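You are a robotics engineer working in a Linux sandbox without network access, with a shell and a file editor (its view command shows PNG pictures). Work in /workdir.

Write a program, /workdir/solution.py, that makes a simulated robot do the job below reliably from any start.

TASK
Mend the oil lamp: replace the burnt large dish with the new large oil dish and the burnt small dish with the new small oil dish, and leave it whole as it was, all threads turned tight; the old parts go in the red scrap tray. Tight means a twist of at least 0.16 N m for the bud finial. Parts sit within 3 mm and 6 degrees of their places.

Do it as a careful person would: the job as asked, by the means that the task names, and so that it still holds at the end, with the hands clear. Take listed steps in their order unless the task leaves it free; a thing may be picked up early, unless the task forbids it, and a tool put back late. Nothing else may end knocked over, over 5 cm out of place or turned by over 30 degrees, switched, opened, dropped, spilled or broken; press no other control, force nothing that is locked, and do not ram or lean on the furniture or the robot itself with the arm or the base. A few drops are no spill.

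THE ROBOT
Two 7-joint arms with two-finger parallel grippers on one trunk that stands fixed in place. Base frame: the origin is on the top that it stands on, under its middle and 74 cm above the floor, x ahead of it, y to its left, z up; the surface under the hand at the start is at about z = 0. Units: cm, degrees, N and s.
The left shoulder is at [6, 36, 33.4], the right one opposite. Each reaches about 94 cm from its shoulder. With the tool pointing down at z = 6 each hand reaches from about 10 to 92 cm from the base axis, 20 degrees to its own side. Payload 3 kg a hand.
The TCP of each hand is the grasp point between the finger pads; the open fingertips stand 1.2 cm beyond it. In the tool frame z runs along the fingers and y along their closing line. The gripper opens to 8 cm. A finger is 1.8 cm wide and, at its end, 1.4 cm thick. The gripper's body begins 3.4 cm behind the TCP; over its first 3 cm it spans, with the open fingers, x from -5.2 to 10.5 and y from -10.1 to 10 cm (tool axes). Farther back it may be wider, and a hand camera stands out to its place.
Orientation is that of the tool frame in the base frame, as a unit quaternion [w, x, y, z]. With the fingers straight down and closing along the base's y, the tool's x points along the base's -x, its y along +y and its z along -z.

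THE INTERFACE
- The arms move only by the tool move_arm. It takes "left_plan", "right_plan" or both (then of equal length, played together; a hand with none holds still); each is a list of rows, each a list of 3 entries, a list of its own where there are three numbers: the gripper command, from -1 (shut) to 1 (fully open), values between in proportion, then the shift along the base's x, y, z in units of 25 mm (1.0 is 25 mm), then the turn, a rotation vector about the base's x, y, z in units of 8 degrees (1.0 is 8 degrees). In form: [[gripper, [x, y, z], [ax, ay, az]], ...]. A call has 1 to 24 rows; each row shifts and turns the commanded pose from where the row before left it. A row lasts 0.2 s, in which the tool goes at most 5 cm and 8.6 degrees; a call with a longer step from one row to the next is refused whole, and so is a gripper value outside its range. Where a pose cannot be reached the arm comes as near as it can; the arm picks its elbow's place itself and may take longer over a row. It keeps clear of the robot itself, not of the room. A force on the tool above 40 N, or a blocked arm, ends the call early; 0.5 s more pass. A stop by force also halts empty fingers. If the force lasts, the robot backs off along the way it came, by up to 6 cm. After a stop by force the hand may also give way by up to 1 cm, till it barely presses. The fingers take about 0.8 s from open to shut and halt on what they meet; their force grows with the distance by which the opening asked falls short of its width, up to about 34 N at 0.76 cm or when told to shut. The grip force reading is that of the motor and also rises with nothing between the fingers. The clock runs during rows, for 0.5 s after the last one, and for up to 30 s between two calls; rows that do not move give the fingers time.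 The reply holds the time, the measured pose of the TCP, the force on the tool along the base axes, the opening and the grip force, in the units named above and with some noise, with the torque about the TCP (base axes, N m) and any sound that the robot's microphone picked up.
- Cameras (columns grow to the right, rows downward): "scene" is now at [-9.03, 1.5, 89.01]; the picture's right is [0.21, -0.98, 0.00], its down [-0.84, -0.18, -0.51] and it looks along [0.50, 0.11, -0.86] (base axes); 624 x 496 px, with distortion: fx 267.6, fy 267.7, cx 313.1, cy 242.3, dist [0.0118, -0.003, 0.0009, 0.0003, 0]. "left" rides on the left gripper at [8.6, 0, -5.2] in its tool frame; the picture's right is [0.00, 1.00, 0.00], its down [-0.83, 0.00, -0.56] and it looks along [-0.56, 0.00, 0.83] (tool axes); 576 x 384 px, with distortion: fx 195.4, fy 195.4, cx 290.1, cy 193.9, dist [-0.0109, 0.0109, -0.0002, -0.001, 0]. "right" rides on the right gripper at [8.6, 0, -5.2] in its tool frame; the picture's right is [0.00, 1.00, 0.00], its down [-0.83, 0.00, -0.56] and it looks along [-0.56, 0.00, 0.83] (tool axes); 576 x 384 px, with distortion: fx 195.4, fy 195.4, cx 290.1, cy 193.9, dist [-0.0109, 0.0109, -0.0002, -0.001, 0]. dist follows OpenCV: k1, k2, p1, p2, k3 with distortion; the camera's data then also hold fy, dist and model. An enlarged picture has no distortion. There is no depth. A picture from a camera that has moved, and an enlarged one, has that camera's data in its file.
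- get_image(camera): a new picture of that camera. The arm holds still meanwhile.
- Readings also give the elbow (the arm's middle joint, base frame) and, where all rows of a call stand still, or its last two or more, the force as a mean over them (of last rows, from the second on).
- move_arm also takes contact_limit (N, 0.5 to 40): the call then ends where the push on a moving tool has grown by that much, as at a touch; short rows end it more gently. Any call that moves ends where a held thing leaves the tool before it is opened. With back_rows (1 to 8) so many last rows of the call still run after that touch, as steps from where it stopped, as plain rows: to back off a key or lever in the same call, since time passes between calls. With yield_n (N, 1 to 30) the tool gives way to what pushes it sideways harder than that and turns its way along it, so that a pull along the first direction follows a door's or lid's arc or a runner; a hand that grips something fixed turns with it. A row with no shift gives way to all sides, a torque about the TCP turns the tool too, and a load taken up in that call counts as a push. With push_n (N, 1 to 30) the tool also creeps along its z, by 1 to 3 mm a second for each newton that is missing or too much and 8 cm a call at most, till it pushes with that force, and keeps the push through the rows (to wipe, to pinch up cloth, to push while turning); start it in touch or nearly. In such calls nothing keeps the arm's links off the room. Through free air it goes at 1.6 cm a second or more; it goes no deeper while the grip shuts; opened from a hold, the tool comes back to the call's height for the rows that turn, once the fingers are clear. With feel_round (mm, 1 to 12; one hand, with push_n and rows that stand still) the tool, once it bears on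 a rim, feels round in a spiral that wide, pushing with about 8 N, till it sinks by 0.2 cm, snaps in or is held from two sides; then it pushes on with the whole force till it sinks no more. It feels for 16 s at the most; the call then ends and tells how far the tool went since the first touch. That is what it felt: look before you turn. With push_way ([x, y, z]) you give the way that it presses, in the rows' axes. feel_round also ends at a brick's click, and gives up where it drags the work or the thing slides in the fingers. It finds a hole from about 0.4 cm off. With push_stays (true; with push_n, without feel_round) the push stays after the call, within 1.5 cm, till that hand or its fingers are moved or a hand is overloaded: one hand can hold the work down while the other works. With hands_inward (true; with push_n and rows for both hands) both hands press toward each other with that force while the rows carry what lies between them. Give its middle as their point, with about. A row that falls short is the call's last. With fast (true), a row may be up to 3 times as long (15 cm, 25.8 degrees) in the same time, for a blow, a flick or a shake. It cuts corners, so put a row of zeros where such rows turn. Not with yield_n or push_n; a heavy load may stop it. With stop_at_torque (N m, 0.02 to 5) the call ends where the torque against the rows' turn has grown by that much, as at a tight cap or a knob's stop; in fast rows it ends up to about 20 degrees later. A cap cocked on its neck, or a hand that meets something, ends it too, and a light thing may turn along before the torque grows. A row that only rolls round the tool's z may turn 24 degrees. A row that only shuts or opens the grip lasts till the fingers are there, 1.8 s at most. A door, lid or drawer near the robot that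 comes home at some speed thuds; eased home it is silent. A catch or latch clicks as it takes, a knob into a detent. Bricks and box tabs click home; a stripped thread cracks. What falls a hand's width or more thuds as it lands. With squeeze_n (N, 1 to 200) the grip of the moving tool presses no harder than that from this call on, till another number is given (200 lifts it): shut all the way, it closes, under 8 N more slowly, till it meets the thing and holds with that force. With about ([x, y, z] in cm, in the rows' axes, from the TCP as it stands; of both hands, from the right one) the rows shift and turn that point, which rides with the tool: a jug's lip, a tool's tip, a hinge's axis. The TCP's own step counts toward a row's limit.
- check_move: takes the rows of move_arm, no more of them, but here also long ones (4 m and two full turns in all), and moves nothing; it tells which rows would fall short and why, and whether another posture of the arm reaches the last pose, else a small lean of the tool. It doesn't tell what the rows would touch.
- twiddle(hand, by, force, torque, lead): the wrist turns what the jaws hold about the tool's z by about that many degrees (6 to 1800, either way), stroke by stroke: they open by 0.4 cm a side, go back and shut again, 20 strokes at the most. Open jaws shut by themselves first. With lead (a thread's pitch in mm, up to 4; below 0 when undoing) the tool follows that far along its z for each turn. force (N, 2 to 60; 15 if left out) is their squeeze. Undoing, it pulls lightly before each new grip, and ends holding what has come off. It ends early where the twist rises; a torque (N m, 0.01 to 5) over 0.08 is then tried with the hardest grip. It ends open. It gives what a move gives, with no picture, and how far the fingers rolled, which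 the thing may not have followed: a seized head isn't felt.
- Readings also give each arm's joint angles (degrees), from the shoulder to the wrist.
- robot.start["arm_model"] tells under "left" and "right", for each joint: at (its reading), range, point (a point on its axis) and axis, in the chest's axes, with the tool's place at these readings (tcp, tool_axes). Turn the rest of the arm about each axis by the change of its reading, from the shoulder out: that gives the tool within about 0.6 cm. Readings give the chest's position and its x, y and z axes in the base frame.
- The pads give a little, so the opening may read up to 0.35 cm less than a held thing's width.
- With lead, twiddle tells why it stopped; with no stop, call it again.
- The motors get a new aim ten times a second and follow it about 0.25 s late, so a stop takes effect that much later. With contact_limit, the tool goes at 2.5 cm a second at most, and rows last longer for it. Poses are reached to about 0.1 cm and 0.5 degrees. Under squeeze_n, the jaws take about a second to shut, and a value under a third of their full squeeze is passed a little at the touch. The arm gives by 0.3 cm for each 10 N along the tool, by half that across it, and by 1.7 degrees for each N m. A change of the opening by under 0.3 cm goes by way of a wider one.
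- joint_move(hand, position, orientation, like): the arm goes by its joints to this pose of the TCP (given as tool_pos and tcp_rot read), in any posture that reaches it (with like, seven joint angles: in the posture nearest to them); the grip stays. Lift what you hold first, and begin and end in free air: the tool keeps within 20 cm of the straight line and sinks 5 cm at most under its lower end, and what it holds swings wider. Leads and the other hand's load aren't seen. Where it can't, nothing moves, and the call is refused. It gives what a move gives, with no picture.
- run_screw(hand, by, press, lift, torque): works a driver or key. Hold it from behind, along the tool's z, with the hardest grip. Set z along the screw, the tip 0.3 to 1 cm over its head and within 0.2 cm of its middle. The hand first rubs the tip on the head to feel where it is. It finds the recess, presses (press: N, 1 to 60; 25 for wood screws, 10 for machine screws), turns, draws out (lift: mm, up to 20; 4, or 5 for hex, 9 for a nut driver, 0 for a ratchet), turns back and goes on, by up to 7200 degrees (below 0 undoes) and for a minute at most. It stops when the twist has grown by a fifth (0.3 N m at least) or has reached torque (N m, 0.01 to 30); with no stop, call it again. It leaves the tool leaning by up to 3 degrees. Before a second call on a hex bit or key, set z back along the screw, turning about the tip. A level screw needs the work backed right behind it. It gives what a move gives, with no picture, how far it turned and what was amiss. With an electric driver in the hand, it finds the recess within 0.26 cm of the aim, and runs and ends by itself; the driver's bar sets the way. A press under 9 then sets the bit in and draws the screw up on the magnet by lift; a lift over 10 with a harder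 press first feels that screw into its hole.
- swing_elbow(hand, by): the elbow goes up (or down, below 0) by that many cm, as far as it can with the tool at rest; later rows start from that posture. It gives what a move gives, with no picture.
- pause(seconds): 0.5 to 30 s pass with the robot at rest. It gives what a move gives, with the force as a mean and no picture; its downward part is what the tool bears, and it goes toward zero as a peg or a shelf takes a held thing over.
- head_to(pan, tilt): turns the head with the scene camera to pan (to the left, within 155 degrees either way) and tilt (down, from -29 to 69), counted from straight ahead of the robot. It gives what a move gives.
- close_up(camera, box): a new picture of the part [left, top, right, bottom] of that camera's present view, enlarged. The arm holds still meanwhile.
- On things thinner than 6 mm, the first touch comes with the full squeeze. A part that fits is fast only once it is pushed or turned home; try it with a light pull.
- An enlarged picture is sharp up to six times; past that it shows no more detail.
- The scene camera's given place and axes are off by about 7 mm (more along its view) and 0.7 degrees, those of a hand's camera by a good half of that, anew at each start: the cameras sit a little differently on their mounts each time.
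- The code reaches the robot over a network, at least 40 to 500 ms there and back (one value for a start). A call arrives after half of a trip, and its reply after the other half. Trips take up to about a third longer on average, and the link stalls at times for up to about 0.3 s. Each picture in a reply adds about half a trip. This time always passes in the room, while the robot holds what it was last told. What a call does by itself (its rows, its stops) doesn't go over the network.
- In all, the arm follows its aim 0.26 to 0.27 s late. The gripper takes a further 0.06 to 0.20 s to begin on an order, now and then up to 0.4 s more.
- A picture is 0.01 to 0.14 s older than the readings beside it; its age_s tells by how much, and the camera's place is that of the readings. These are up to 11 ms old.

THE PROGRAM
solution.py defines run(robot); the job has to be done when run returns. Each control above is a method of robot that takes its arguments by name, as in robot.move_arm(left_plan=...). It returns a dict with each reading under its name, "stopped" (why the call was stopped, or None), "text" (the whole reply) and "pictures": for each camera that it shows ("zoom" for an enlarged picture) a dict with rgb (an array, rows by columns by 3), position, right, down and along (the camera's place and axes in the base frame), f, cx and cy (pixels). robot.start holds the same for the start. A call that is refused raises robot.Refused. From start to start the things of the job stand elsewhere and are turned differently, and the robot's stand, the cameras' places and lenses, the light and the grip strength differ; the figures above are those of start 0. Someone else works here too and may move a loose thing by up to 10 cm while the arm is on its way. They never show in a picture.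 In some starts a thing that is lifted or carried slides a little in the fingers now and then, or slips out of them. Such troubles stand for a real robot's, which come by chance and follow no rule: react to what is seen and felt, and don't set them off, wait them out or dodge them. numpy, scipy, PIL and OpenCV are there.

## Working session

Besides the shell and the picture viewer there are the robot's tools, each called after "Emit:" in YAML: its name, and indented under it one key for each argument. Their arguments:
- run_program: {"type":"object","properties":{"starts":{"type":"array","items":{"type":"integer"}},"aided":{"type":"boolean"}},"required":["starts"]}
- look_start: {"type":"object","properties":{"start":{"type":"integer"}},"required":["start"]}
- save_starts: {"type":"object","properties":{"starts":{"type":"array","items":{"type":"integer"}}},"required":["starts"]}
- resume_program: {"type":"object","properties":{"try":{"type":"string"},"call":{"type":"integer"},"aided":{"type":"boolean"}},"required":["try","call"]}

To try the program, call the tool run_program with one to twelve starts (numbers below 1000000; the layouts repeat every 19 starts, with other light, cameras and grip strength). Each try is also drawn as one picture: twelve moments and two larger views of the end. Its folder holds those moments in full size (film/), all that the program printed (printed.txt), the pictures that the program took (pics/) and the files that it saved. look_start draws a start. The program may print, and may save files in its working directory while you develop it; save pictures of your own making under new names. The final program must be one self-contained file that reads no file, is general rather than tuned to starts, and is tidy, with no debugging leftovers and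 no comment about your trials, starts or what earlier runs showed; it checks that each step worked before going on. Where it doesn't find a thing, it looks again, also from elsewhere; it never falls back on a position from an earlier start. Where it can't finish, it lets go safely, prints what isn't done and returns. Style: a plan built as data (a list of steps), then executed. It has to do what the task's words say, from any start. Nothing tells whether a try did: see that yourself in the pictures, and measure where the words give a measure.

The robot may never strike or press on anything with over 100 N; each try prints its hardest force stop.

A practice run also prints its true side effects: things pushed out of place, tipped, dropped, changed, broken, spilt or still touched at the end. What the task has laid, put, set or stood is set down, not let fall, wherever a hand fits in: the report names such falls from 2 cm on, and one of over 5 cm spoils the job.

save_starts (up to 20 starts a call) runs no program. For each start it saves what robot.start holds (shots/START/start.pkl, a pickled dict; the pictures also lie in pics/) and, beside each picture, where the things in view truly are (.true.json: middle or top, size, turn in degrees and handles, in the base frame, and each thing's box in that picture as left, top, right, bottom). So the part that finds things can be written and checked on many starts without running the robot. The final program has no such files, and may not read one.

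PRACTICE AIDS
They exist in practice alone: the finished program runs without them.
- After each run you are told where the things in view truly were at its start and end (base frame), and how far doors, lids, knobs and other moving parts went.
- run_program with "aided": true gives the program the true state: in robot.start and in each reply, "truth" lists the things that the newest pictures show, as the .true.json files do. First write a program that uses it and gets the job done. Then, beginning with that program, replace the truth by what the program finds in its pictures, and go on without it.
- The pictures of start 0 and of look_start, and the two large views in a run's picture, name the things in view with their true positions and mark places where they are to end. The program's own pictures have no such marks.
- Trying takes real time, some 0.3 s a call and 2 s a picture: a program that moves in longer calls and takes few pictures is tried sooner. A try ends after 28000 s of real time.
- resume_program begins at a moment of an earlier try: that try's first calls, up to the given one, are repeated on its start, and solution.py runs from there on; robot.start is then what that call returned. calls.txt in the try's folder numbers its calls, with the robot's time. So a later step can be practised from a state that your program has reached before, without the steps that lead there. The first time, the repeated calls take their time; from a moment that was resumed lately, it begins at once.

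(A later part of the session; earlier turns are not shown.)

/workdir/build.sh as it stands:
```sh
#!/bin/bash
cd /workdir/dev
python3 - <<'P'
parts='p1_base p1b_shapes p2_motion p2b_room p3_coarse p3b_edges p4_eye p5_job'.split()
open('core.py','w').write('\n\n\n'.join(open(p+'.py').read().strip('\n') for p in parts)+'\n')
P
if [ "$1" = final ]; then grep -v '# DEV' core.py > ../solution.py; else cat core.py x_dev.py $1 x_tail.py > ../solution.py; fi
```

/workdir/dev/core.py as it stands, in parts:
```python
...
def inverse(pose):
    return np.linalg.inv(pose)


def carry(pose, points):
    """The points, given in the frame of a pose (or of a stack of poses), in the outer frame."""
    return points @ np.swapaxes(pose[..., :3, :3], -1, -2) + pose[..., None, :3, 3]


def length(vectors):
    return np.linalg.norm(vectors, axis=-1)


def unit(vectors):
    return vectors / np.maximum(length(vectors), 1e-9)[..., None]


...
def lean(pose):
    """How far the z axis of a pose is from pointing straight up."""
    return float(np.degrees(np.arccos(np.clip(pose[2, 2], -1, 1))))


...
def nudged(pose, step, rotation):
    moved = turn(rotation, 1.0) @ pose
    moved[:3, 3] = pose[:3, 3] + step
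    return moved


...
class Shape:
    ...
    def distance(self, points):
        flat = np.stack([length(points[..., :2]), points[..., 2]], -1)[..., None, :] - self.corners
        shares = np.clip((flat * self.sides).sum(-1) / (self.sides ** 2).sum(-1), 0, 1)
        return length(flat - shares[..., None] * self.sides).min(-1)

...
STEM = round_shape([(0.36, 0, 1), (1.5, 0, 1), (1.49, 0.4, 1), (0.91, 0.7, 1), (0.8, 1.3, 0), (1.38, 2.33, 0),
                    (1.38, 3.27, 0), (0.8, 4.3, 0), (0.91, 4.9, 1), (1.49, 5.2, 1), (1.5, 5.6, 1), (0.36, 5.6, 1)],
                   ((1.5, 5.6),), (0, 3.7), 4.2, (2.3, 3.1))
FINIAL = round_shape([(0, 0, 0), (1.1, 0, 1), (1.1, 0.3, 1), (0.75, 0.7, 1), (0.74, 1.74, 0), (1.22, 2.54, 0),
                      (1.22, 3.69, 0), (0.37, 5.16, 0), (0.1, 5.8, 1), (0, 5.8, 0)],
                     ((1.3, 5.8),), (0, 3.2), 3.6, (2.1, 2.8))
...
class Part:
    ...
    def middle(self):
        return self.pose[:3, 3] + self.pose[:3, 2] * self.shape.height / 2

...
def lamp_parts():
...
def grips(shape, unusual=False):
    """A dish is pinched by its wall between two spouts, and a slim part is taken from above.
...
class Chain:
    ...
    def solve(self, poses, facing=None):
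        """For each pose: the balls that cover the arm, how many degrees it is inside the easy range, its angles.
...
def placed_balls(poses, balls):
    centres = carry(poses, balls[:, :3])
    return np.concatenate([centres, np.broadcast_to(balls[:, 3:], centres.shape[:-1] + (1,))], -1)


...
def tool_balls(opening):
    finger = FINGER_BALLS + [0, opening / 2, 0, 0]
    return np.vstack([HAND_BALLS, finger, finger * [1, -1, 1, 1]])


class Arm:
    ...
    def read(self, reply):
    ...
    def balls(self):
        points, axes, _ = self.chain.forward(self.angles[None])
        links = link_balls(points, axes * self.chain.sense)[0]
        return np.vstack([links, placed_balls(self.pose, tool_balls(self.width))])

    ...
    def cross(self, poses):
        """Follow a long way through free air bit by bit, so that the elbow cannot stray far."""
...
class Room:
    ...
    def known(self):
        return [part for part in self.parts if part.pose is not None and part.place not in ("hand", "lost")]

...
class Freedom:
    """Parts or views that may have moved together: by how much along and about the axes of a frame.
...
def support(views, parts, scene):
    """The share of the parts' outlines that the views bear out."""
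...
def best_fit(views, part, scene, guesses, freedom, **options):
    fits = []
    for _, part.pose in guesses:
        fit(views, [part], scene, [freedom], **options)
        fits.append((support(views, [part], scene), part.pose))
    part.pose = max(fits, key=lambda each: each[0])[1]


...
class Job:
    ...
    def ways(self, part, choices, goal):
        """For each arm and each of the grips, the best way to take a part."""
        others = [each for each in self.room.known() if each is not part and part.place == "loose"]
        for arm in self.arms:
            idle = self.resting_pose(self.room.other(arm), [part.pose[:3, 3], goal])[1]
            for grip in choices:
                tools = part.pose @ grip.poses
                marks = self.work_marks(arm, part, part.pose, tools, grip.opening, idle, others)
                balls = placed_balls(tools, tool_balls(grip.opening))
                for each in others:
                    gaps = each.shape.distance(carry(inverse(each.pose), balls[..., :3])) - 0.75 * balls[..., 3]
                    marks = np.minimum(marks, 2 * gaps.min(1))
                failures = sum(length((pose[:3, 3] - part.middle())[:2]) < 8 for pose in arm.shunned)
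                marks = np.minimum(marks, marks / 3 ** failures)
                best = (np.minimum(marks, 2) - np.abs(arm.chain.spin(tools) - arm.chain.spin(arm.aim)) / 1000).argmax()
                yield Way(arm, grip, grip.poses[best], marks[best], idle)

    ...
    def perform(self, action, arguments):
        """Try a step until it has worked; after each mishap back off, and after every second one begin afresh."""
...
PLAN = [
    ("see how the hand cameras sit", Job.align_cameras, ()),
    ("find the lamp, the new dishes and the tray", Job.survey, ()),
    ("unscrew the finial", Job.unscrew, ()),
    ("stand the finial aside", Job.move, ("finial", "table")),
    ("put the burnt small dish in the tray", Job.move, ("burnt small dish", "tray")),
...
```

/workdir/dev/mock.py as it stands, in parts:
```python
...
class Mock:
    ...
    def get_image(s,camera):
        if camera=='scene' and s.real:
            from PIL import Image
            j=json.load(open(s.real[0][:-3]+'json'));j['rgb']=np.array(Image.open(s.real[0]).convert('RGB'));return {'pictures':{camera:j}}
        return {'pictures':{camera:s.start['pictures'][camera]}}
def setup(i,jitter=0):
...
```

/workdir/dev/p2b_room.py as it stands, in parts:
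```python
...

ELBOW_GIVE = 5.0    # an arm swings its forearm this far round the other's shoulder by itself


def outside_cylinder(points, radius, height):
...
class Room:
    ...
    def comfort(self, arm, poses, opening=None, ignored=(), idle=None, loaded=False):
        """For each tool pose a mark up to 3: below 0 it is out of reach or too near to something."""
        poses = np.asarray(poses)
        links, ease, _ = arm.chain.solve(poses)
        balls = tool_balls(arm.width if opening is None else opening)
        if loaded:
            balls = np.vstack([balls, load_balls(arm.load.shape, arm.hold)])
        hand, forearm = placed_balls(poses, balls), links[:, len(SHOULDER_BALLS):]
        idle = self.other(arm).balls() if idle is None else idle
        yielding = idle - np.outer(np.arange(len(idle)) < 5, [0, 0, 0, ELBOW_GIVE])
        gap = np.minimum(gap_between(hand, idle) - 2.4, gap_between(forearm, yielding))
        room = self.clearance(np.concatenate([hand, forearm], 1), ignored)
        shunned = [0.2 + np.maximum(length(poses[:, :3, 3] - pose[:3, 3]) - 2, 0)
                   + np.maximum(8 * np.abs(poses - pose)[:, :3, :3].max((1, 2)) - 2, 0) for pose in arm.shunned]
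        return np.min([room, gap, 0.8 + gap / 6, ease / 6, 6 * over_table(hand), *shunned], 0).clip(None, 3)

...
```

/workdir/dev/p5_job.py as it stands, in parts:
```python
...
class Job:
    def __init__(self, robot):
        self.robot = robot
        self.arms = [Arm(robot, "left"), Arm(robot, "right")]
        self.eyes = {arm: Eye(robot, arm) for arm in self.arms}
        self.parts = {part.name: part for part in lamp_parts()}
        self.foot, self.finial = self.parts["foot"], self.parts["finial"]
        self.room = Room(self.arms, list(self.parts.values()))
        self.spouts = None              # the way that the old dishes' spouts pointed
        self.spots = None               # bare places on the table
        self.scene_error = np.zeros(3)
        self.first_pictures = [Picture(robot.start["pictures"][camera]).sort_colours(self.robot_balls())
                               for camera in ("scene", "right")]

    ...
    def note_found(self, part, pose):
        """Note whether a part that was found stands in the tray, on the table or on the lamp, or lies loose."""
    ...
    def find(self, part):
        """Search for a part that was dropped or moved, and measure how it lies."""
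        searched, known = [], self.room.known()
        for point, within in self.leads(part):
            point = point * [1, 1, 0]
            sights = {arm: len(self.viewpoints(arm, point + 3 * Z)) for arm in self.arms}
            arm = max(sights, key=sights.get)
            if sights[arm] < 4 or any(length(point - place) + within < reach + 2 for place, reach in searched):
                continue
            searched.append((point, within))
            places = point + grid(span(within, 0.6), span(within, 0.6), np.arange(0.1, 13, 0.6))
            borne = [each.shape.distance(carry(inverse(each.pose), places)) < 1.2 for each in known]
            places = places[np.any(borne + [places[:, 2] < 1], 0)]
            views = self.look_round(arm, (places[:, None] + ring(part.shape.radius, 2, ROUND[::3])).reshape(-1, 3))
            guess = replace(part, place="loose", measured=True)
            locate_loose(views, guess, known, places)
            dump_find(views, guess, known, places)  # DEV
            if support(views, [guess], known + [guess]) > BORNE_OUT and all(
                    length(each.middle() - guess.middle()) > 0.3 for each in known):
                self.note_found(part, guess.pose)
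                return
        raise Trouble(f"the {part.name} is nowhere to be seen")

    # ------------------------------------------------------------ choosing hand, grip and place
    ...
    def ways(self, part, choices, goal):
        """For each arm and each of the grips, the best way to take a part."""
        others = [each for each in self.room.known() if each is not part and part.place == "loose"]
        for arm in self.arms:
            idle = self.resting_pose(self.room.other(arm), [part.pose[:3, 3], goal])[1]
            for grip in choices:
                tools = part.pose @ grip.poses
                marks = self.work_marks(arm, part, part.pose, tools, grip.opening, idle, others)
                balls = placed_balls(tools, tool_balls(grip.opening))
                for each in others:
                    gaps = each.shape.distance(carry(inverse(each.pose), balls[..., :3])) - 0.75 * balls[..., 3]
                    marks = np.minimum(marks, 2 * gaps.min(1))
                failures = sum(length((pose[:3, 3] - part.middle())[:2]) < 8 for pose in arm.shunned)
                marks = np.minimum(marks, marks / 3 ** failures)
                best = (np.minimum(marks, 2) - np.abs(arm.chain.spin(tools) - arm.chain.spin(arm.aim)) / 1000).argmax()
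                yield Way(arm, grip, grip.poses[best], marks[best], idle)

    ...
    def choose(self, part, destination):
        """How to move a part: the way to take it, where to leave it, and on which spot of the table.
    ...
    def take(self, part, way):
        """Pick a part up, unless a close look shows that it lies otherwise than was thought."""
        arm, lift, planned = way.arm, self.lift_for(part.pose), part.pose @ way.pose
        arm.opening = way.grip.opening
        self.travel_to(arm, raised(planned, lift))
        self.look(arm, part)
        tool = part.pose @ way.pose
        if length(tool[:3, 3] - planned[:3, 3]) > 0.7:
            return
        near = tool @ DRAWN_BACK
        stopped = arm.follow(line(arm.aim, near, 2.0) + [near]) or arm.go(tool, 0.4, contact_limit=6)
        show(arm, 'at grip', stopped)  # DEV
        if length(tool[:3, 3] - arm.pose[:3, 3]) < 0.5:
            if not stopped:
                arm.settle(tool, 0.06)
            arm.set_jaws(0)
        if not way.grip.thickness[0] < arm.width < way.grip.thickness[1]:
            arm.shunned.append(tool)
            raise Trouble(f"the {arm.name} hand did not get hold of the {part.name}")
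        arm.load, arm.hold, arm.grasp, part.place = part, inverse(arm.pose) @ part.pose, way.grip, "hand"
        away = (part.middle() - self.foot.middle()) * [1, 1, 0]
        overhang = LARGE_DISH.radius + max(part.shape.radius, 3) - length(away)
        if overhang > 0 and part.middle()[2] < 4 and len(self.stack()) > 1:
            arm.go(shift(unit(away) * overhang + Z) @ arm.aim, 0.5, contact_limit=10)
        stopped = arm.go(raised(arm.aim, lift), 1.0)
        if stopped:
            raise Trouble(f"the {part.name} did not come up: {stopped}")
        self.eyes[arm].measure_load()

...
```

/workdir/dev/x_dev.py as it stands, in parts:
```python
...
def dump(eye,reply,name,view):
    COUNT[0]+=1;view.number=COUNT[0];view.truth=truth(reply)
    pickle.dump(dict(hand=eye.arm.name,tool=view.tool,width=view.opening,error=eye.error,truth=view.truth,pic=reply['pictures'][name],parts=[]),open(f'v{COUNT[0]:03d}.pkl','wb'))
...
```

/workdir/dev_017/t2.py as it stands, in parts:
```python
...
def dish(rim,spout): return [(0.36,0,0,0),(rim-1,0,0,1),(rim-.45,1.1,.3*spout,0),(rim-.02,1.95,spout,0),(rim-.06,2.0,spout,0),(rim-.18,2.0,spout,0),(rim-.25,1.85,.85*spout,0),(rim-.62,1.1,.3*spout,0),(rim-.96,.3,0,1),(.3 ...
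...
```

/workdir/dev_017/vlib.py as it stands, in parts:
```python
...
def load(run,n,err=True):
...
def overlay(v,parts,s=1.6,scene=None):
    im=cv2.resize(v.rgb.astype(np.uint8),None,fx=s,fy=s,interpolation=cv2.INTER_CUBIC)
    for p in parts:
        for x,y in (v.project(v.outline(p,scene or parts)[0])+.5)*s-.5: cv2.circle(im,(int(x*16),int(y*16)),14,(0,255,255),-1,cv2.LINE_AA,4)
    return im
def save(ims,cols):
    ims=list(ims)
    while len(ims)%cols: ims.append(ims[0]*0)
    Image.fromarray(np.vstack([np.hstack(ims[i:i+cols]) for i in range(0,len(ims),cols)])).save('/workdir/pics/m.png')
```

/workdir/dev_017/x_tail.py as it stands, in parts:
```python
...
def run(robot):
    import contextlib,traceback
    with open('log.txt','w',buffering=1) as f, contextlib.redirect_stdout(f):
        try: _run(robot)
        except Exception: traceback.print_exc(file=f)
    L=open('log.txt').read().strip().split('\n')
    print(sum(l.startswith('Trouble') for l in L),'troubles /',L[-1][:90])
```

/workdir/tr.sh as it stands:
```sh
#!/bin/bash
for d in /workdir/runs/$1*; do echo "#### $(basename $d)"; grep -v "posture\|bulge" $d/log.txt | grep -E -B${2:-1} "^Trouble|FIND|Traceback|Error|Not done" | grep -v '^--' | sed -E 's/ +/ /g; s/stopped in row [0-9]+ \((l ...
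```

View /workdir/runs/051_start2033/film.png

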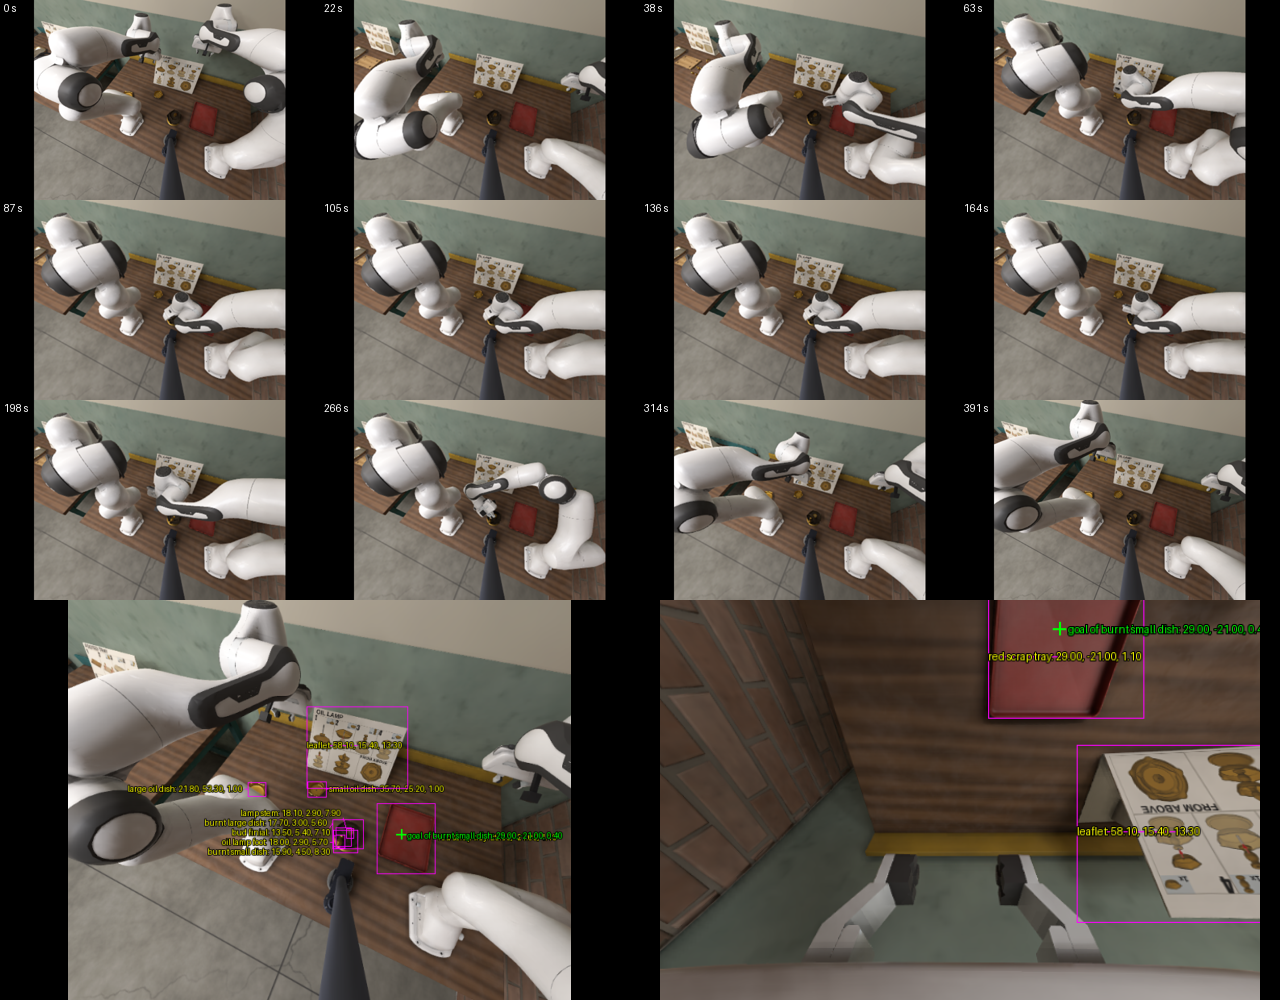

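```bash
cd /workdir && free -m | head -2; cat /sys/fs/cgroup/memory.max /sys/fs/cgroup/memory.events 2>/dev/null | tr '\n' ' '; echo; ./tr.sh 051_start2012 3; ./tr.sh 051_start2029 3; ./tr.sh 051_start2030 3; cat dev/vlib.py | head -30; python3 - <<'P'
import pickle,numpy as np
from PIL import Image
np.set_printoptions(precision=2,suppress=True)
d='/workdir/runs/051_start2033/'
s=pickle.load(open(d+'state1.pkl','rb'));a=s['arms'][1]
print(a['pose'],a['width'],a['opening'])
ims=[pickle.load(open(d+f'v{k:03d}.pkl','rb'))['pic']['rgb'] for k in (10,12,13,14)]
Image.fromarray(np.vstack([np.hstack(ims[:2]),np.hstack(ims[2:])]).astype(np.uint8)).save('/workdir/pics/m.png')
P
```

```text
               total        used        free      shared  buff/cache   available
Mem:            3984         364        2803          13        1062        3620

#### 051_start2012
 at grip F [-0.3 -0.5 -0.5] w 1.31 
 v13 burnt small dish hand sup 0.90 0.90 at [ 28.75 -18.71 15.1 ] lean 2.3 yaw 19
 STOP right 207.0  the held thing left the tool
Trouble: the burnt small dish slipped out of the right hand
 lead 0.75 [ 37. -65.] last [ 34.61 -37.45 14.42]
 FIND v14 burnt small dish n 578 sup 0.30 [ 34.78 -61.12 4.7 ] at [ 34.78 -62.1 4.89] lean 101.3 yaw 52
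 FIND v18 burnt small dish n 1922 sup 0.32 [ 31.84 -39.21 4.68] at [ 31.84 -40.15 5.02] lean 110.1 yaw 60
 FIND v22 burnt small dish n 5569 sup 0.82 [ 36.73 -18.59 3.46] at [ 35.86 -18.51 2.98] lean 61.9 yaw 46
#### 051_start2029
 at grip F [-0.1 -0.1 0.5] w 1.32 
 v33 new large dish hand sup 0.83 0.83 at [19.61 -4.07 4.92] lean 0.5 yaw 11
 STOP left 398.5  the held thing left the tool
Trouble: the new large dish slipped out of the left hand
 lead 0.66 [ 29. -29.4] last [ 25.36 -27.24 14.47]
 FIND v34 new large dish n 1554 sup 0.86 [ 25.29 -27.27 5.34] at [ 25.29 -27.29 4.34] lean 0.7 yaw 5
#### 051_start2030
 lower 5.95 F [ 0.8 -0.1 -0.9] w 0.31 : the force on the tool changed 
 STOP left 654.7  the force on the tool changed by as much as was asked
 lower 5.93 F [ 0.9 0.3 -1.3] w 0.31 : the force on the tool changed 
Trouble: the new large dish does not go all the way down
 lower 0.66 F [ 0.2 0.5 -1.1] w 2.56 : the force on the tool changed 
 STOP left 726.9  the force on the tool changed by as much as was asked
 lower 0.65 F [-0.2 -0.4 0. ] w 2.56 : the force on the tool changed 
Trouble: the stem does not go over the rod
import pickle,glob,sys,time,re,os
from PIL import Image
for f in 'p1_base p1b_shapes p2_motion p2b_room p3_coarse p3b_edges p4_eye x_common'.split(): exec(compile(open(f'/workdir/dev/{f}.py').read(),f,'exec'))
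def load(run,n,err=True):
    d=pickle.load(open(f'/workdir/runs/{run}/v{int(n):03d}.pkl','rb'))
    tool=d['tool'] if 'tool' in d else camera_pose(d['pic'])@inverse(d['given'])
    v=View(d['pic'],tool,d['width']);v.d=d;v.truth=d['truth']
    if err and 'error' in d: v.pose=v.pose@d['error']
    P={p.name:p for p in lamp_parts()};parts=[]
    f=f'/workdir/runs/{run}/f{int(n):03d}.pkl'
    for name,place,pose in (pickle.load(open(f,'rb')) if os.path.exists(f) else d['parts']):
        p=P[name];p.place=place;p.pose=pose;parts.append(p)
    return v,parts
def overlay(v,parts,s=1.6,scene=None):
    im=cv2.resize(v.rgb.astype(np.uint8),None,fx=s,fy=s,interpolation=cv2.INTER_CUBIC)
    for p in parts:
        for x,y in (v.project(v.outline(p,scene or parts)[0])+.5)*s-.5: cv2.circle(im,(int(x*16),int(y*16)),14,(0,255,255),-1,cv2.LINE_AA,4)
    return im
def save(ims,cols):
    ims=list(ims)
    while len(ims)%cols: ims.append(ims[0]*0)
    Image.fromarray(np.vstack([np.hstack(ims[i:i+cols]) for i in range(0,len(ims),cols)])).save('/workdir/pics/m.png')
[[ 0.64  0.77 -0.   17.99]
 [ 0.77 -0.64 -0.01  2.83]
 [-0.01  0.   -1.   19.12]
 [ 0.    0.    0.    1.  ]] 0.31 0
```

View /workdir/pics/m.png

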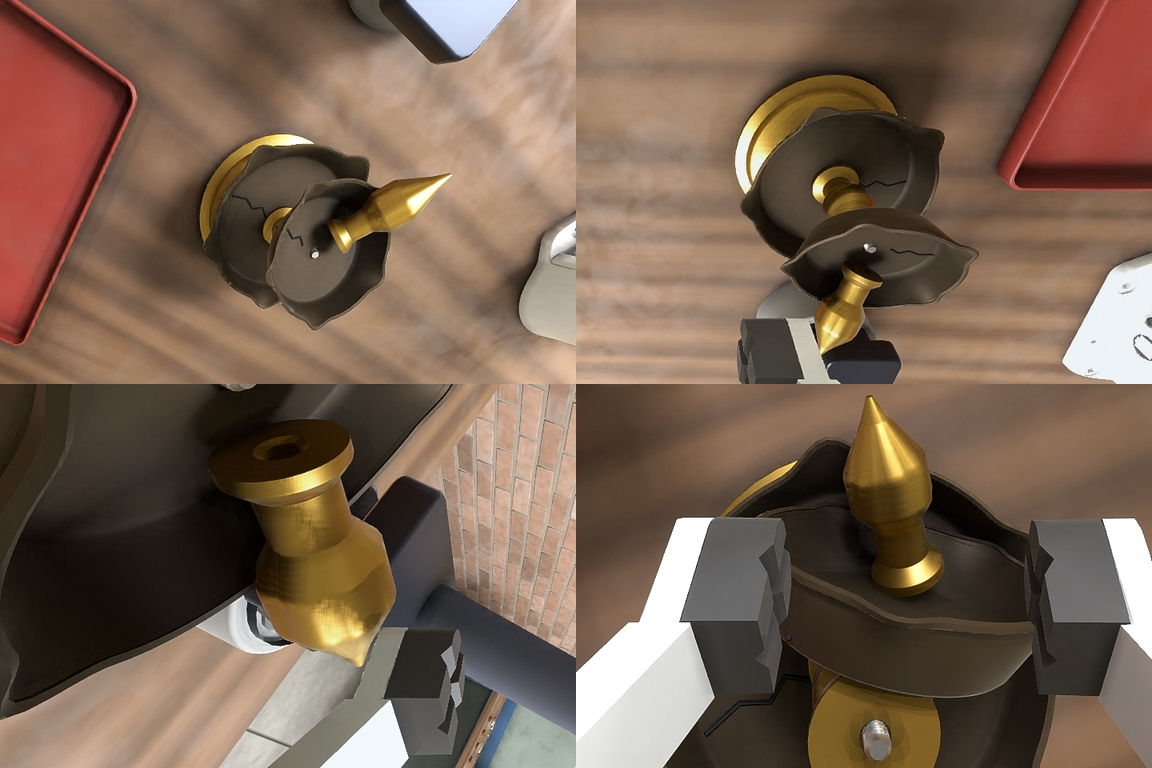

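```bash
cd /workdir && python3 - <<'P'
import pickle,numpy as np
np.set_printoptions(precision=2,suppress=True)
d='/workdir/runs/051_start2033/'
s=pickle.load(open(d+'state2.pkl','rb'));a=s['arms'][1]
print(a['pose'],a['width'],a['opening'])
F=[p for p in s['parts'] if p[0]=='finial'][0][2]
print(np.linalg.inv(F)@a['pose'])
P
awk '$1>208 && $1<275' runs/051_start2033/angles.txt | cut -c1-120; awk '$2>208 && $2<272' runs/051_start2033/calls.txt | tr '\n' ';'
```

```text
[[ 0.92  0.13 -0.38 14.  ]
 [-0.3  -0.39 -0.87  4.49]
 [-0.26  0.91 -0.32 12.4 ]
 [ 0.    0.    0.    1.  ]] 0.0 0
[[ 0.   -0.94  0.35 -0.07]
 [ 0.    0.35  0.94 -0.43]
 [-1.   -0.    0.    3.02]
 [ 0.    0.    0.    1.  ]]
210.1 right [24. 13. 24.] [  75    2   -5  130    1   48 -103] dq 5 de 0.1 cross travel_to
211.5 right [25. 14. 24.] [  75    5   -5  128    1   48 -111] dq 5 de 0.2 cross travel_to
212.5 right [25. 14. 24.] [  75    5   -5  128    1   48 -111] dq 5 de 0.2 rest look_round
215.4 right [18.  8. 22.] [  79   21   -6  108    6   97 -104] dq 6 de 1.0 cross travel_to
218.9 right [14.  4. 17.] [ 32  49  49 101  -9 115 -75] dq 49 de 14.5 cross travel_to
221.3 right [15.  6. 13.] [ 33  60  51  94 -15 116 -72] dq 50 de 16.1 take move
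224.2 right [14.  4. 12.] [ 30  58  51  99 -15 113 -72] dq 51 de 17.0 go take
225.6 right [14.  4. 12.] [ 31  58  51  99 -15 113 -72] dq 51 de 17.0 settle take
227.0 right [14.  4. 13.] [ 30  58  51  99 -15 113 -72] dq 51 de 17.0 settle take
228.3 right [14.  5. 12.] [ 31  58  51  99 -16 113 -72] dq 51 de 16.9 settle take
229.7 right [14.  4. 12.] [ 30  58  51  99 -15 112 -73] dq 51 de 17.1 settle take
231.2 right [14.  4. 12.] [ 30  58  51  99 -15 112 -73] dq 51 de 17.1 rest set_jaws
232.5 right [14.  4. 12.] [ 30  58  51  99 -15 112 -73] dq 51 de 17.1 rest set_jaws
236.2 right [14.  4. 19.] [ 28  52  55 100 -11 117 -72] dq 55 de 16.4 go back_off
268.6 right [16.  5. 20.] [ 28  50  54  98 -12 118 -69] dq 53 de 15.3 cross travel_to
270.5 right [20.  7. 21.] [ 29  47  51  94 -14 118 -64] dq 50 de 13.3 cross travel_to
272.3 right [20.  7. 21.] [ 47  37  28  94  -5 116 -76] dq 27 de 6.3 cross travel_to
274.2 right [24.  8. 22.] [ 47  37  25  90  -7 115 -69] dq 24 de 5.3 cross travel_to
115 210.1 s move_arm;116 211.5 s move_arm;117 212.5 s move_arm;118 212.7 s close_up;119 215.4 s move_arm;120 218.9 s move_arm;121 219.3 s close_up;122 221.3 s move_arm;123 224.2 s move_arm;124 225.6 s move_arm;125 227.0 s move_arm;126 228.3 s move_arm;127 229.7 s move_arm;128 231.2 s move_arm;129 232.5 s move_arm;130 236.2 s move_arm;131 268.6 s move_arm;132 270.5 s move_arm;
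```

```bash
cd /workdir && sed -n '/^class Freedom/,/^def locate_standing/p;/^def locate_loose/,/^def zzz/p' dev/p3b_edges.py | head -120
```

```text
class Freedom:
    """Parts or views that may have moved together: by how much along and about the axes of a frame.

    With no frame given, a part goes by its own and a view by that of its tool.
    """
    things: list
    spread: tuple
    frame: np.ndarray = None

    def frame_of(self, thing):
        if self.frame is not None:
            return self.frame
        return thing.tool if isinstance(thing, View) else thing.pose

    def effect(self, view, part, points, slopes):
        sign = (part in self.things) - (view in self.things)
        frame = self.frame_of(part if sign > 0 else view)
        slopes = slopes @ frame[:3, :3]
        return sign * np.hstack([slopes, np.radians(np.cross(carry(inverse(frame), points), slopes))]) * self.spread

    def move(self, amounts):
        twist = amounts * self.spread
        for thing in self.things:
            frame = self.frame_of(thing)
            thing.pose = frame @ shift(twist[:3]) @ turn(twist[3:], 1.0) @ inverse(frame) @ thing.pose


def fit(views, parts, scene, freedoms, reaches=(0.4, 0.3, 0.2, 0.12, 0.08, 0.08)):
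    """Move things within their freedoms until the parts' outlines lie on the edges in the views."""
    used = np.zeros(6 * len(freedoms))
    for reach in reaches:
        found = []
        for view in views:
            for part in parts:
                points, normals = view.outline(part, scene)
                if len(points):
                    pixels = max(3, round(reach * view.scale_at(points.mean(0))))
                    slopes = view.slopes(points, normals)
                    found.append((np.hstack([each.effect(view, part, points, slopes) for each in freedoms]),
                                  *view.nearest_edges(points, normals, pixels), np.full(len(points), pixels / 3)))
        if not found:
            return
        effects, misses, clear, tolerance = map(np.concatenate, zip(*found))
        change = np.zeros(len(used))
        for slack in (3, 1.5, 1, 1):
            weights = clear ** 2 / (1 + ((misses - effects @ change) / (slack * tolerance)) ** 2) ** 2 / 2
            weighted = effects.T * weights
            change = np.linalg.solve(weighted @ effects + np.eye(len(used)), weighted @ misses - used)
        used += change
        for each, amounts in zip(freedoms, change.reshape(-1, 6)):
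            each.move(amounts)


def support(views, parts, scene):
    """The share of the parts' outlines that the views bear out."""
    marks = [np.zeros(5)]
    for view in views:
        for part in parts:
            misses, clear = view.nearest_edges(*view.outline(part, scene), 3)
            marks.append(np.minimum(2 * clear, 1) ** 2 * np.exp(-(misses / 2.2) ** 4))
    return float(np.concatenate(marks).mean())


def search(views, part, poses, offsets, step, known=(), riders=()):
    """Try a part in each pose with each offset; return the best (score, pose) for each of the poses, best first.

    Its riders are parts that shift with it.
    """
    scales = [view.scale_at(poses[0][:3, 3]) for view in views]
    fields = [view.spread_edges(0.45 * step * scale, known) for view, scale in zip(views, scales)]
    results = []
    for pose in poses:
        scores, count = np.zeros(len(offsets)), 10
        for view, scale, field in zip(views, scales, fields):
            for each in (replace(part, pose=pose), *riders):
                points, normals = view.outline(each, [part, *riders] if riders else None, 0.6 * scale)
                edges = view.sample(field, view.project(offsets[:, None] + points))
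                scores, count = scores + (edges @ normals ** -2).real, count + len(points)
        results.append((scores.max() / count, shift(offsets[scores.argmax()]) @ pose))
    return sorted(results, key=lambda result: -result[0])


def shift_all(parts, step):
    for part in parts:
        part.pose = shift(step) @ part.pose


def locate_standing(views, parts, scene, within, rise=0.0):
def locate_loose(views, part, known, places):
    """Fit a part that lies any way up, with its lowest point at the height of one of the places."""
    shape, poses = part.shape, []
    for tilt in range(0, 181, 10):
        for way in np.linspace(0, 360, 1 + round(24 * np.sin(np.radians(tilt))), endpoint=False):
            pose = turn(Z, way) @ turn(Y, tilt) @ shift(-Z * shape.height / 2)
            poses.append(shift(places.mean(0) - Z * shape.lowest(pose)) @ pose)
    guesses = []
    for _, pose in search(views, part, poses, places - places.mean(0), 0.6, known)[:12]:
        turns = [pose @ turn(Z, yaw) for yaw in (span(SPOUT_SPACING / 2, 6) if shape.rim else [0])]
        guesses += search(views, part, turns, grid(*[span(0.6, 0.3)] * 3), 0.3)[:1]
    best_fit(views, part, known + [part], guesses, Freedom([part], (1, 1, 1, 10, 10, 10)))
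    fit(views, [part], known + [part], [Freedom([part], (1, 1, 1, 10, 10, 10))])


def best_fit(views, part, scene, guesses, freedom, **options):
    fits = []
    for _, part.pose in guesses:
        fit(views, [part], scene, [freedom], **options)
        fits.append((support(views, [part], scene), part.pose))
    part.pose = max(fits, key=lambda each: each[0])[1]


def locate_pads(view):
    """Where the finger pads seem to be, as a part. They are really at the tool, which shows how the camera sits."""
    pads = Part("pads", Pads(view.opening), 0.0, "dark", "hand", view.tool)
    poses = [shift(view.pose[:3, 2] * depth) @ view.tool for depth in span(2.7, 0.15)]
    guesses = search([view], pads, poses, grid(span(1.4, 0.1), span(1.4, 0.1), [0]) @ view.pose[:3, :3].T, 0.15)
    best_fit([view], pads, None, guesses[:10], Freedom([pads], (0.5,) * 6, view.pose), reaches=(0.15, 0.1, 0.1, 0.1))
    return pads
```

```bash
cd /workdir && cat > /tmp/t33.py <<'P'
exec(open('/workdir/dev/vlib.py').read())
np.set_printoptions(precision=2,suppress=True)
run='051_start2033';F=pickle.load(open(f'/workdir/runs/{run}/find009.pkl','rb'))
views=[load(run,n)[0] for n in F['views']]
P={p.name:p for p in lamp_parts()};known=[]
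for n,pl,po in F['known']: P[n].place=pl;P[n].pose=po;known.append(P[n])
g=P['finial'];g.pose=F['guess'][1];g.place='loose'
d=P['burnt small dish'];print(support(views,[d],known+[g]),d.pose[:3,3])
out=unit((g.middle()-d.middle())*[1,1,0]);t=time.time()
guesses=[(0,nudged(d.pose,Z*a/40,np.cross(Z,out)*a)) for a in range(0,25,4)]
best_fit(views,d,known+[g],guesses,Freedom([d],(.3,.3,.3,5,5,5)))
print(support(views,[d],known+[g]),d.pose[:3,3],lean(d.pose),d.shape.distance(carry(inverse(d.pose),g.middle()[None])),time.time()-t)
pickle.dump(d.pose,open('/tmp/tipped.pkl','wb'))
save([overlay(v,[d,g],1.0,known+[g]) for v in views[1::2]],2)
P
OPENBLAS_NUM_THREADS=1 python3 /tmp/t33.py
```

```text
0.36168234133082655 [18.02  2.88 10.3 ]
0.8380627026051313 [18.08  2.87 10.86] 21.652014558225176 [1.1] 1.099184274673462
```

View /workdir/pics/m.png

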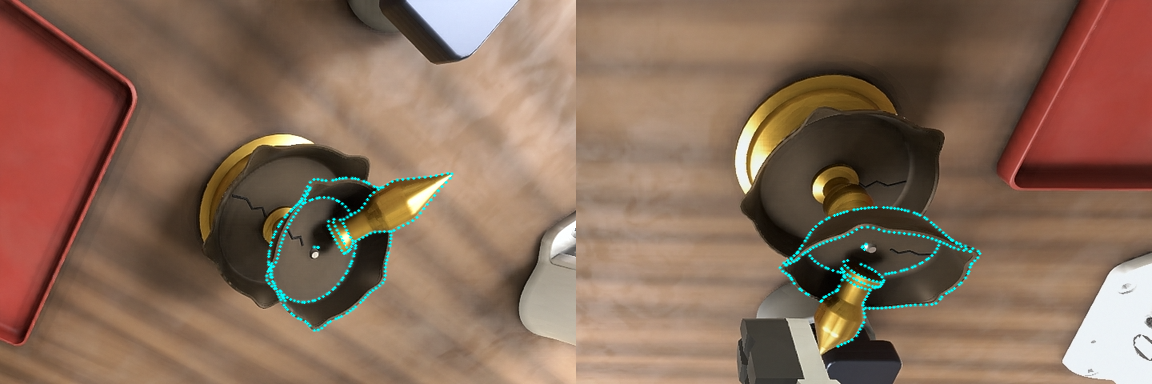

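```bash
cd /workdir && python3 - <<'P'
def sub(p,a,b):
    s=open(p).read();assert s.count(a)==1,(p,a,s.count(a));open(p,'w').write(s.replace(a,b))
J='dev/p5_job.py'
sub('dev/p2b_room.py',"""        poses = np.asarray(poses)
        links, ease, _ = arm.chain.solve(poses)
""","""        poses = np.asarray(poses)
        if len(poses) > POSES_AT_ONCE:
            return np.concatenate([self.comfort(arm, half, opening, ignored, idle, loaded)
                                   for half in np.array_split(poses, 2)])
        links, ease, _ = arm.chain.solve(poses)
""")
sub('dev/p2b_room.py',"""shoulder by itself
""","""shoulder by itself
POSES_AT_ONCE = 400
""")
sub('dev/p3b_edges.py',"""def best_fit(views""",'''def locate_tipped(views, dish, burden, known):
    """The pose of a dish that may have tipped under the weight of a part that lies in it."""
    tipped, axis = replace(dish), unit(np.cross(Z, burden.middle() - dish.middle()))
    guesses = [(0, nudged(dish.pose, Z * STEM.radius * np.radians(angle), axis * angle)) for angle in range(0, 29, 4)]
    scene = [tipped, burden] + [each for each in known if each is not dish]
    best_fit(views, tipped, scene, guesses, Freedom([tipped], (0.3, 0.3, 0.3, 5, 5, 5)))
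    return tipped.pose


def best_fit(views''')
sub(J,"""                self.note_found(part, guess.pose)
""","""                self.note_found(part, guess.pose)
                self.tipped = {each: locate_tipped(views, each, guess, known) for each in known if each.shape.rim
                               and length(each.middle() - guess.middle()) < each.shape.radius + 2}
""")
sub(J,"""        self.scene_error = np.zeros(3)
""","""        self.tipped = {}                # poses of dishes while a fallen part lies in them
        self.scene_error = np.zeros(3)
""")
sub(J,"""                balls = placed_balls(tools, tool_balls(grip.opening))
                for each in others:
                    gaps = each.shape.distance(carry(inverse(each.pose), balls[..., :3])) - 0.75 * balls[..., 3]
""","""                balls = placed_balls(tools, np.vstack([tool_balls(grip.opening), tool_balls(np.mean(grip.thickness))]))
                for each in others:
                    centres = carry(inverse(self.tipped.get(each, each.pose)), balls[..., :3])
                    gaps = each.shape.distance(centres) - 0.75 * balls[..., 3]
""")
sub(J,"""way.grip, "hand"
        away =""","""way.grip, "hand"
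        self.tipped = {}
        away =""")
sub('dev/x_tail.py',"""'troubles /',L[-1][:90])""","""'troubles /',L[-1][:90],__import__('resource').getrusage(0).ru_maxrss//1000,'MB')""")
P
./build.sh; cat > /tmp/s33.py <<'P'
import sys;sys.path[:0]=['.','dev']
from mock import *
import resource
def restore(i,f):
    R,J=setup(i);s=pickle.load(open(f,'rb'))
    for n,pl,po,m in s['parts']: p=J.parts[n];p.place,p.pose,p.measured=pl,po,m
    J.room.walls,J.room.leaflet,J.room.tray,J.spots,J.spouts=[s[k] for k in 'walls leaflet tray spots spouts'.split()]
    for a,d in zip(J.arms,s['arms']): a.pose,a.aim,a.angles,a.width=d['pose'],d['aim'],d['angles'],d['width'];J.eyes[a].calibrated=d['cal']
    return R,J
R,J=restore(0,'runs/051_start2033/state2.pkl')
f=J.finial
for tipped in ({},{J.parts['burnt small dish']:pickle.load(open('/tmp/tipped.pkl','rb'))}):
    J.tipped=tipped;t=time.time()
    print([(w.arm.name[0],round(w.mark,1)) for w in J.ways(f,grips(FINIAL)+grips(FINIAL,True),J.foot.pose[:3,3])].__repr__().replace('np.float64',''))
    w,stop,spot=J.choose(f,'table');print(w.arm.name,w.mark,stop,spot,(f.pose@w.pose)[:3].T[1:].round(2).tolist(),time.time()-t)
print(resource.getrusage(0).ru_maxrss//1000)
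P
OPENBLAS_NUM_THREADS=1 python3 /tmp/s33.py
```

```text
[('l', (-2.5)), ('l', (-3.5)), ('l', (-2.2)), ('l', (-0.7)), ('l', (-0.4)), ('l', (-0.2)), ('l', (-0.2)), ('l', (-0.3)), ('l', (-0.3)), ('l', (-1.2)), ('l', (-1.1)), ('r', (-10.6)), ('r', (-5.8)), ('r', (-5.0)), ('r', (-2.1)), ('r', (-0.4)), ('r', (0.7)), ('r', (0.7)), ('r', (-0.3)), ('r', (-0.3)), ('r', (-1.1)), ('r', (-2.8))]
right 0.7297710675201846 loose None [[0.13, -0.39, 0.91], [-0.37, -0.87, -0.32], [14.08, 4.46, 12.47]] 31.710856437683105
[('l', (-2.5)), ('l', (-3.5)), ('l', (-2.2)), ('l', (-0.7)), ('l', (-0.1)), ('l', (-0.0)), ('l', (-0.0)), ('l', (-0.6)), ('l', (0.1)), ('l', (-1.2)), ('l', (-1.1)), ('r', (-10.6)), ('r', (-5.8)), ('r', (-5.0)), ('r', (-2.1)), ('r', (-0.1)), ('r', (-0.0)), ('r', (-0.0)), ('r', (-0.6)), ('r', (0.1)), ('r', (-1.1)), ('r', (-2.8))]
right 0.08800073670054387 loose None [[-0.31, -0.95, 0.02], [-0.68, 0.21, -0.71], [14.03, 4.03, 12.76]] 31.900142192840576
173
```

```bash
cd /workdir && python3 - <<'P'
def sub(p,a,b):
    s=open(p).read();assert s.count(a)==1,(p,a,s.count(a));open(p,'w').write(s.replace(a,b))
J='dev/p5_job.py'
sub(J,"""                failures = sum(""","""                if not part.shape.rim:      # a finger under it would pinch what it lies on
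                    marks = np.minimum(marks, 3 - 5 * np.abs(tools[:, 2, 1]))
                failures = sum(""")
P
./build.sh; OPENBLAS_NUM_THREADS=1 python3 /tmp/s33.py | tail -3
cat > dev/mkresume.py <<'P'
# usage: mkresume.py state.pkl first_step last_step  -> solution.py that goes on from a dumped state
import sys,base64
s=open('/workdir/dev/core.py').read()+open('/workdir/dev/x_dev.py').read()
s+=f'''
def run(robot):
    import base64
    s=pickle.loads(base64.b64decode({base64.b64encode(open(sys.argv[1],'rb').read())!r}))
    for c in ('scene','left','right'): robot.start['pictures'][c]=robot.get_image(camera=c)['pictures'][c]
    J=Job(robot)
    for n,pl,po,m in s['parts']: p=J.parts[n];p.place,p.pose,p.measured=pl,po,m
    J.room.walls,J.room.leaflet,J.room.tray,J.spots,J.spouts=[s[k] for k in 'walls leaflet tray spots spouts'.split()]
    for a,d in zip(J.arms,s['arms']): J.eyes[a].calibrated=d['cal'];J.eyes[a].error=d['error']
    for t,act,args in PLAN[{sys.argv[2]}:{sys.argv[3]}]:
        print('==',t)
        if not J.perform(act,args): print('Not done');return
    print('done')
'''
open('/workdir/solution.py','w').write(s+open('/workdir/dev/x_tail.py').read())
P
python3 dev/mkresume.py runs/051_start2033/state1.pkl 3 5; awk '$2>165 && $2<176' runs/051_start2033/calls.txt
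```

```text
[('l', (-2.5)), ('l', (-3.5)), ('l', (-2.2)), ('l', (-0.7)), ('l', (-0.1)), ('l', (-0.0)), ('l', (-0.0)), ('l', (-0.6)), ('l', (0.1)), ('l', (-1.2)), ('l', (-1.1)), ('r', (-10.6)), ('r', (-5.8)), ('r', (-5.0)), ('r', (-2.1)), ('r', (-0.1)), ('r', (-0.0)), ('r', (-0.0)), ('r', (-0.6)), ('r', (0.1)), ('r', (-1.1)), ('r', (-2.8))]
right 0.08800073670054387 loose None [[-0.31, -0.95, 0.02], [-0.68, 0.21, -0.71], [14.03, 4.03, 12.76]] 31.469575881958008
173
89 167.8 s move_arm
90 169.8 s move_arm
91 171.3 s move_arm
92 172.5 s move_arm
93 174.3 s joint_move
```

Emit:
resume_program:
  try: "051_start2033"
  call: 92

```text
start 2033: the program ran to its end; ended at 3090 s after 924 calls; force stops 0; side effects: none; picture: runs/052_start2033/film.png
truly, at the start (base frame, cm): oil lamp foot middle [18.1, 2.9, 5.7], turned -102.0 degrees; large oil dish middle [21.8, 53.3, 1.0], turned -80.0 degrees; small oil dish middle [35.7, 25.2, 1.0], turned -61.0 degrees; bud finial middle [18.1, 2.9, 13.5], turned -102.0 degrees; burnt large dish middle [17.7, 3.0, 5.4], turned -102.0 degrees; burnt small dish middle [17.8, 3.0, 11.3], turned -102.0 degrees; scrap top [29.0, -21.0, 0.4], turned -90.0 degrees; leaflet middle [58.1, 15.4, 13.3], turned -87.0 degrees
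truly, at the end (base frame, cm): oil lamp foot middle [18.0, 2.9, 5.7], turned -101.0 degrees; large oil dish middle [21.8, 53.3, 1.0], turned -80.0 degrees; small oil dish middle [35.7, 25.2, 1.0], turned -61.0 degrees; bud finial middle [59.1, -20.5, 1.2], turned -149.0 degrees; burnt large dish middle [17.8, 2.9, 5.4], turned -101.0 degrees; burnt small dish middle [17.8, 2.9, 11.3], turned -102.0 degrees; scrap top [29.0, -21.0, 0.4], turned -90.0 degrees; red scrap tray middle [29.0, -21.0, 1.1], turned -90.0 degrees; leaflet middle [58.1, 15.4, 13.3], turned -87.0 degrees
8 troubles / Not done 240 MB
```

```bash
cd /workdir; grep -v "bulge\|posture" runs/052_start2033/log.txt | sed -E 's/ +/ /g; s/; the commanded.*//' | cut -c1-140 | head -30; grep "^finial\|^Trouble" runs/052_start2033/log.txt | sort | uniq -c | sort -rn | head -8
```

```text
== stand the finial aside
 lead 0.82 [14. -2.] last [17.94 2.76 18.78]
 FIND v1 finial n 2062 sup 0.55 [17.82 3.23 8.43] at [16.81 2.98 11.14] lean 158.9 yaw 36
 FIND v5 finial n 6491 sup 0.81 [13.99 3.96 12.32] at [16.65 3.08 11.58] lean 75.2 yaw 20
finial right loose None 0.09
 v9 finial loose sup 0.75 0.75 at [16.64 3.02 11.61] lean 75.4 yaw 20
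 at grip F [-0.5 -0.2 0. ] w 3.6 
 v10 finial hand sup 0.88 0.88 at [16.56 2.98 16.6 ] lean 79.0 yaw 27
 v11 finial hand sup 0.95 0.95 at [ 55.51 -23.5 6.59] lean 95.0 yaw 67
 STOP right 310.9 stopped in row 15 (right hand): the force on the tool changed by as much as was asked
 lower 0.12 F [ 0.1 0. -0.2] w 2.44 d): the force on the tool change
 v12 finial loose sup 0.86 0.86 at [ 55.68 -23.41 1.18] lean 90.8 yaw 18
finial left loose None 1.7
 v13 finial loose sup 0.84 0.84 at [ 55.72 -23.59 1.18] lean 89.9 yaw 64
 at grip F [ 0.3 -0.2 -0.3] w 6.97 
 v14 finial hand sup 0.86 0.86 at [ 55.77 -23.53 6.2 ] lean 90.4 yaw 71
 v15 finial hand sup 0.84 0.84 at [ 55.51 -23.53 6.2 ] lean 90.0 yaw 66
 STOP left 383.5 stopped in row 13 (left hand): the force on the tool changed by as much as was asked
 lower 0.35 F [ 0.6 -0.8 -0.4] w 5.78 ): the force on the tool changed
 v16 finial loose sup 0.83 0.83 at [ 55.69 -23.47 1.24] lean 90.2 yaw 68
finial left loose None 2.3
 v17 finial loose sup 0.82 0.82 at [ 55.67 -23.45 1.23] lean 90.3 yaw 69
 at grip F [-0.3 0. 1. ] w 6.94 
 v18 finial hand sup 0.88 0.88 at [ 55.57 -23.43 6.17] lean 90.3 yaw 68
 v19 finial hand sup 0.86 0.86 at [ 55.4 -23.49 6.24] lean 90.1 yaw 66
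 STOP left 438.4 stopped in row 11 (left hand): the force on the tool changed by as much as was asked
 lower 0.28 F [ 0.4 0.8 -0.5] w 5.78 ): the force on the tool changed
 v20 finial loose sup 0.81 0.81 at [ 55.59 -23.43 1.19] lean 90.0 yaw 66
finial right loose None 2.12
 v21 finial loose sup 0.85 0.85 at [ 55.68 -23.31 1.19] lean 89.7 yaw 65
      5 Trouble: the finial slipped out of the right hand
      3 Trouble: the finial has not come to the table
      2 finial right loose None 2.43
      2 finial right loose None 2.37
      2 finial right loose None 2.35
      2 finial right loose None 2.16
      2 finial right loose None 2.13
      2 finial right loose None 2.12
```

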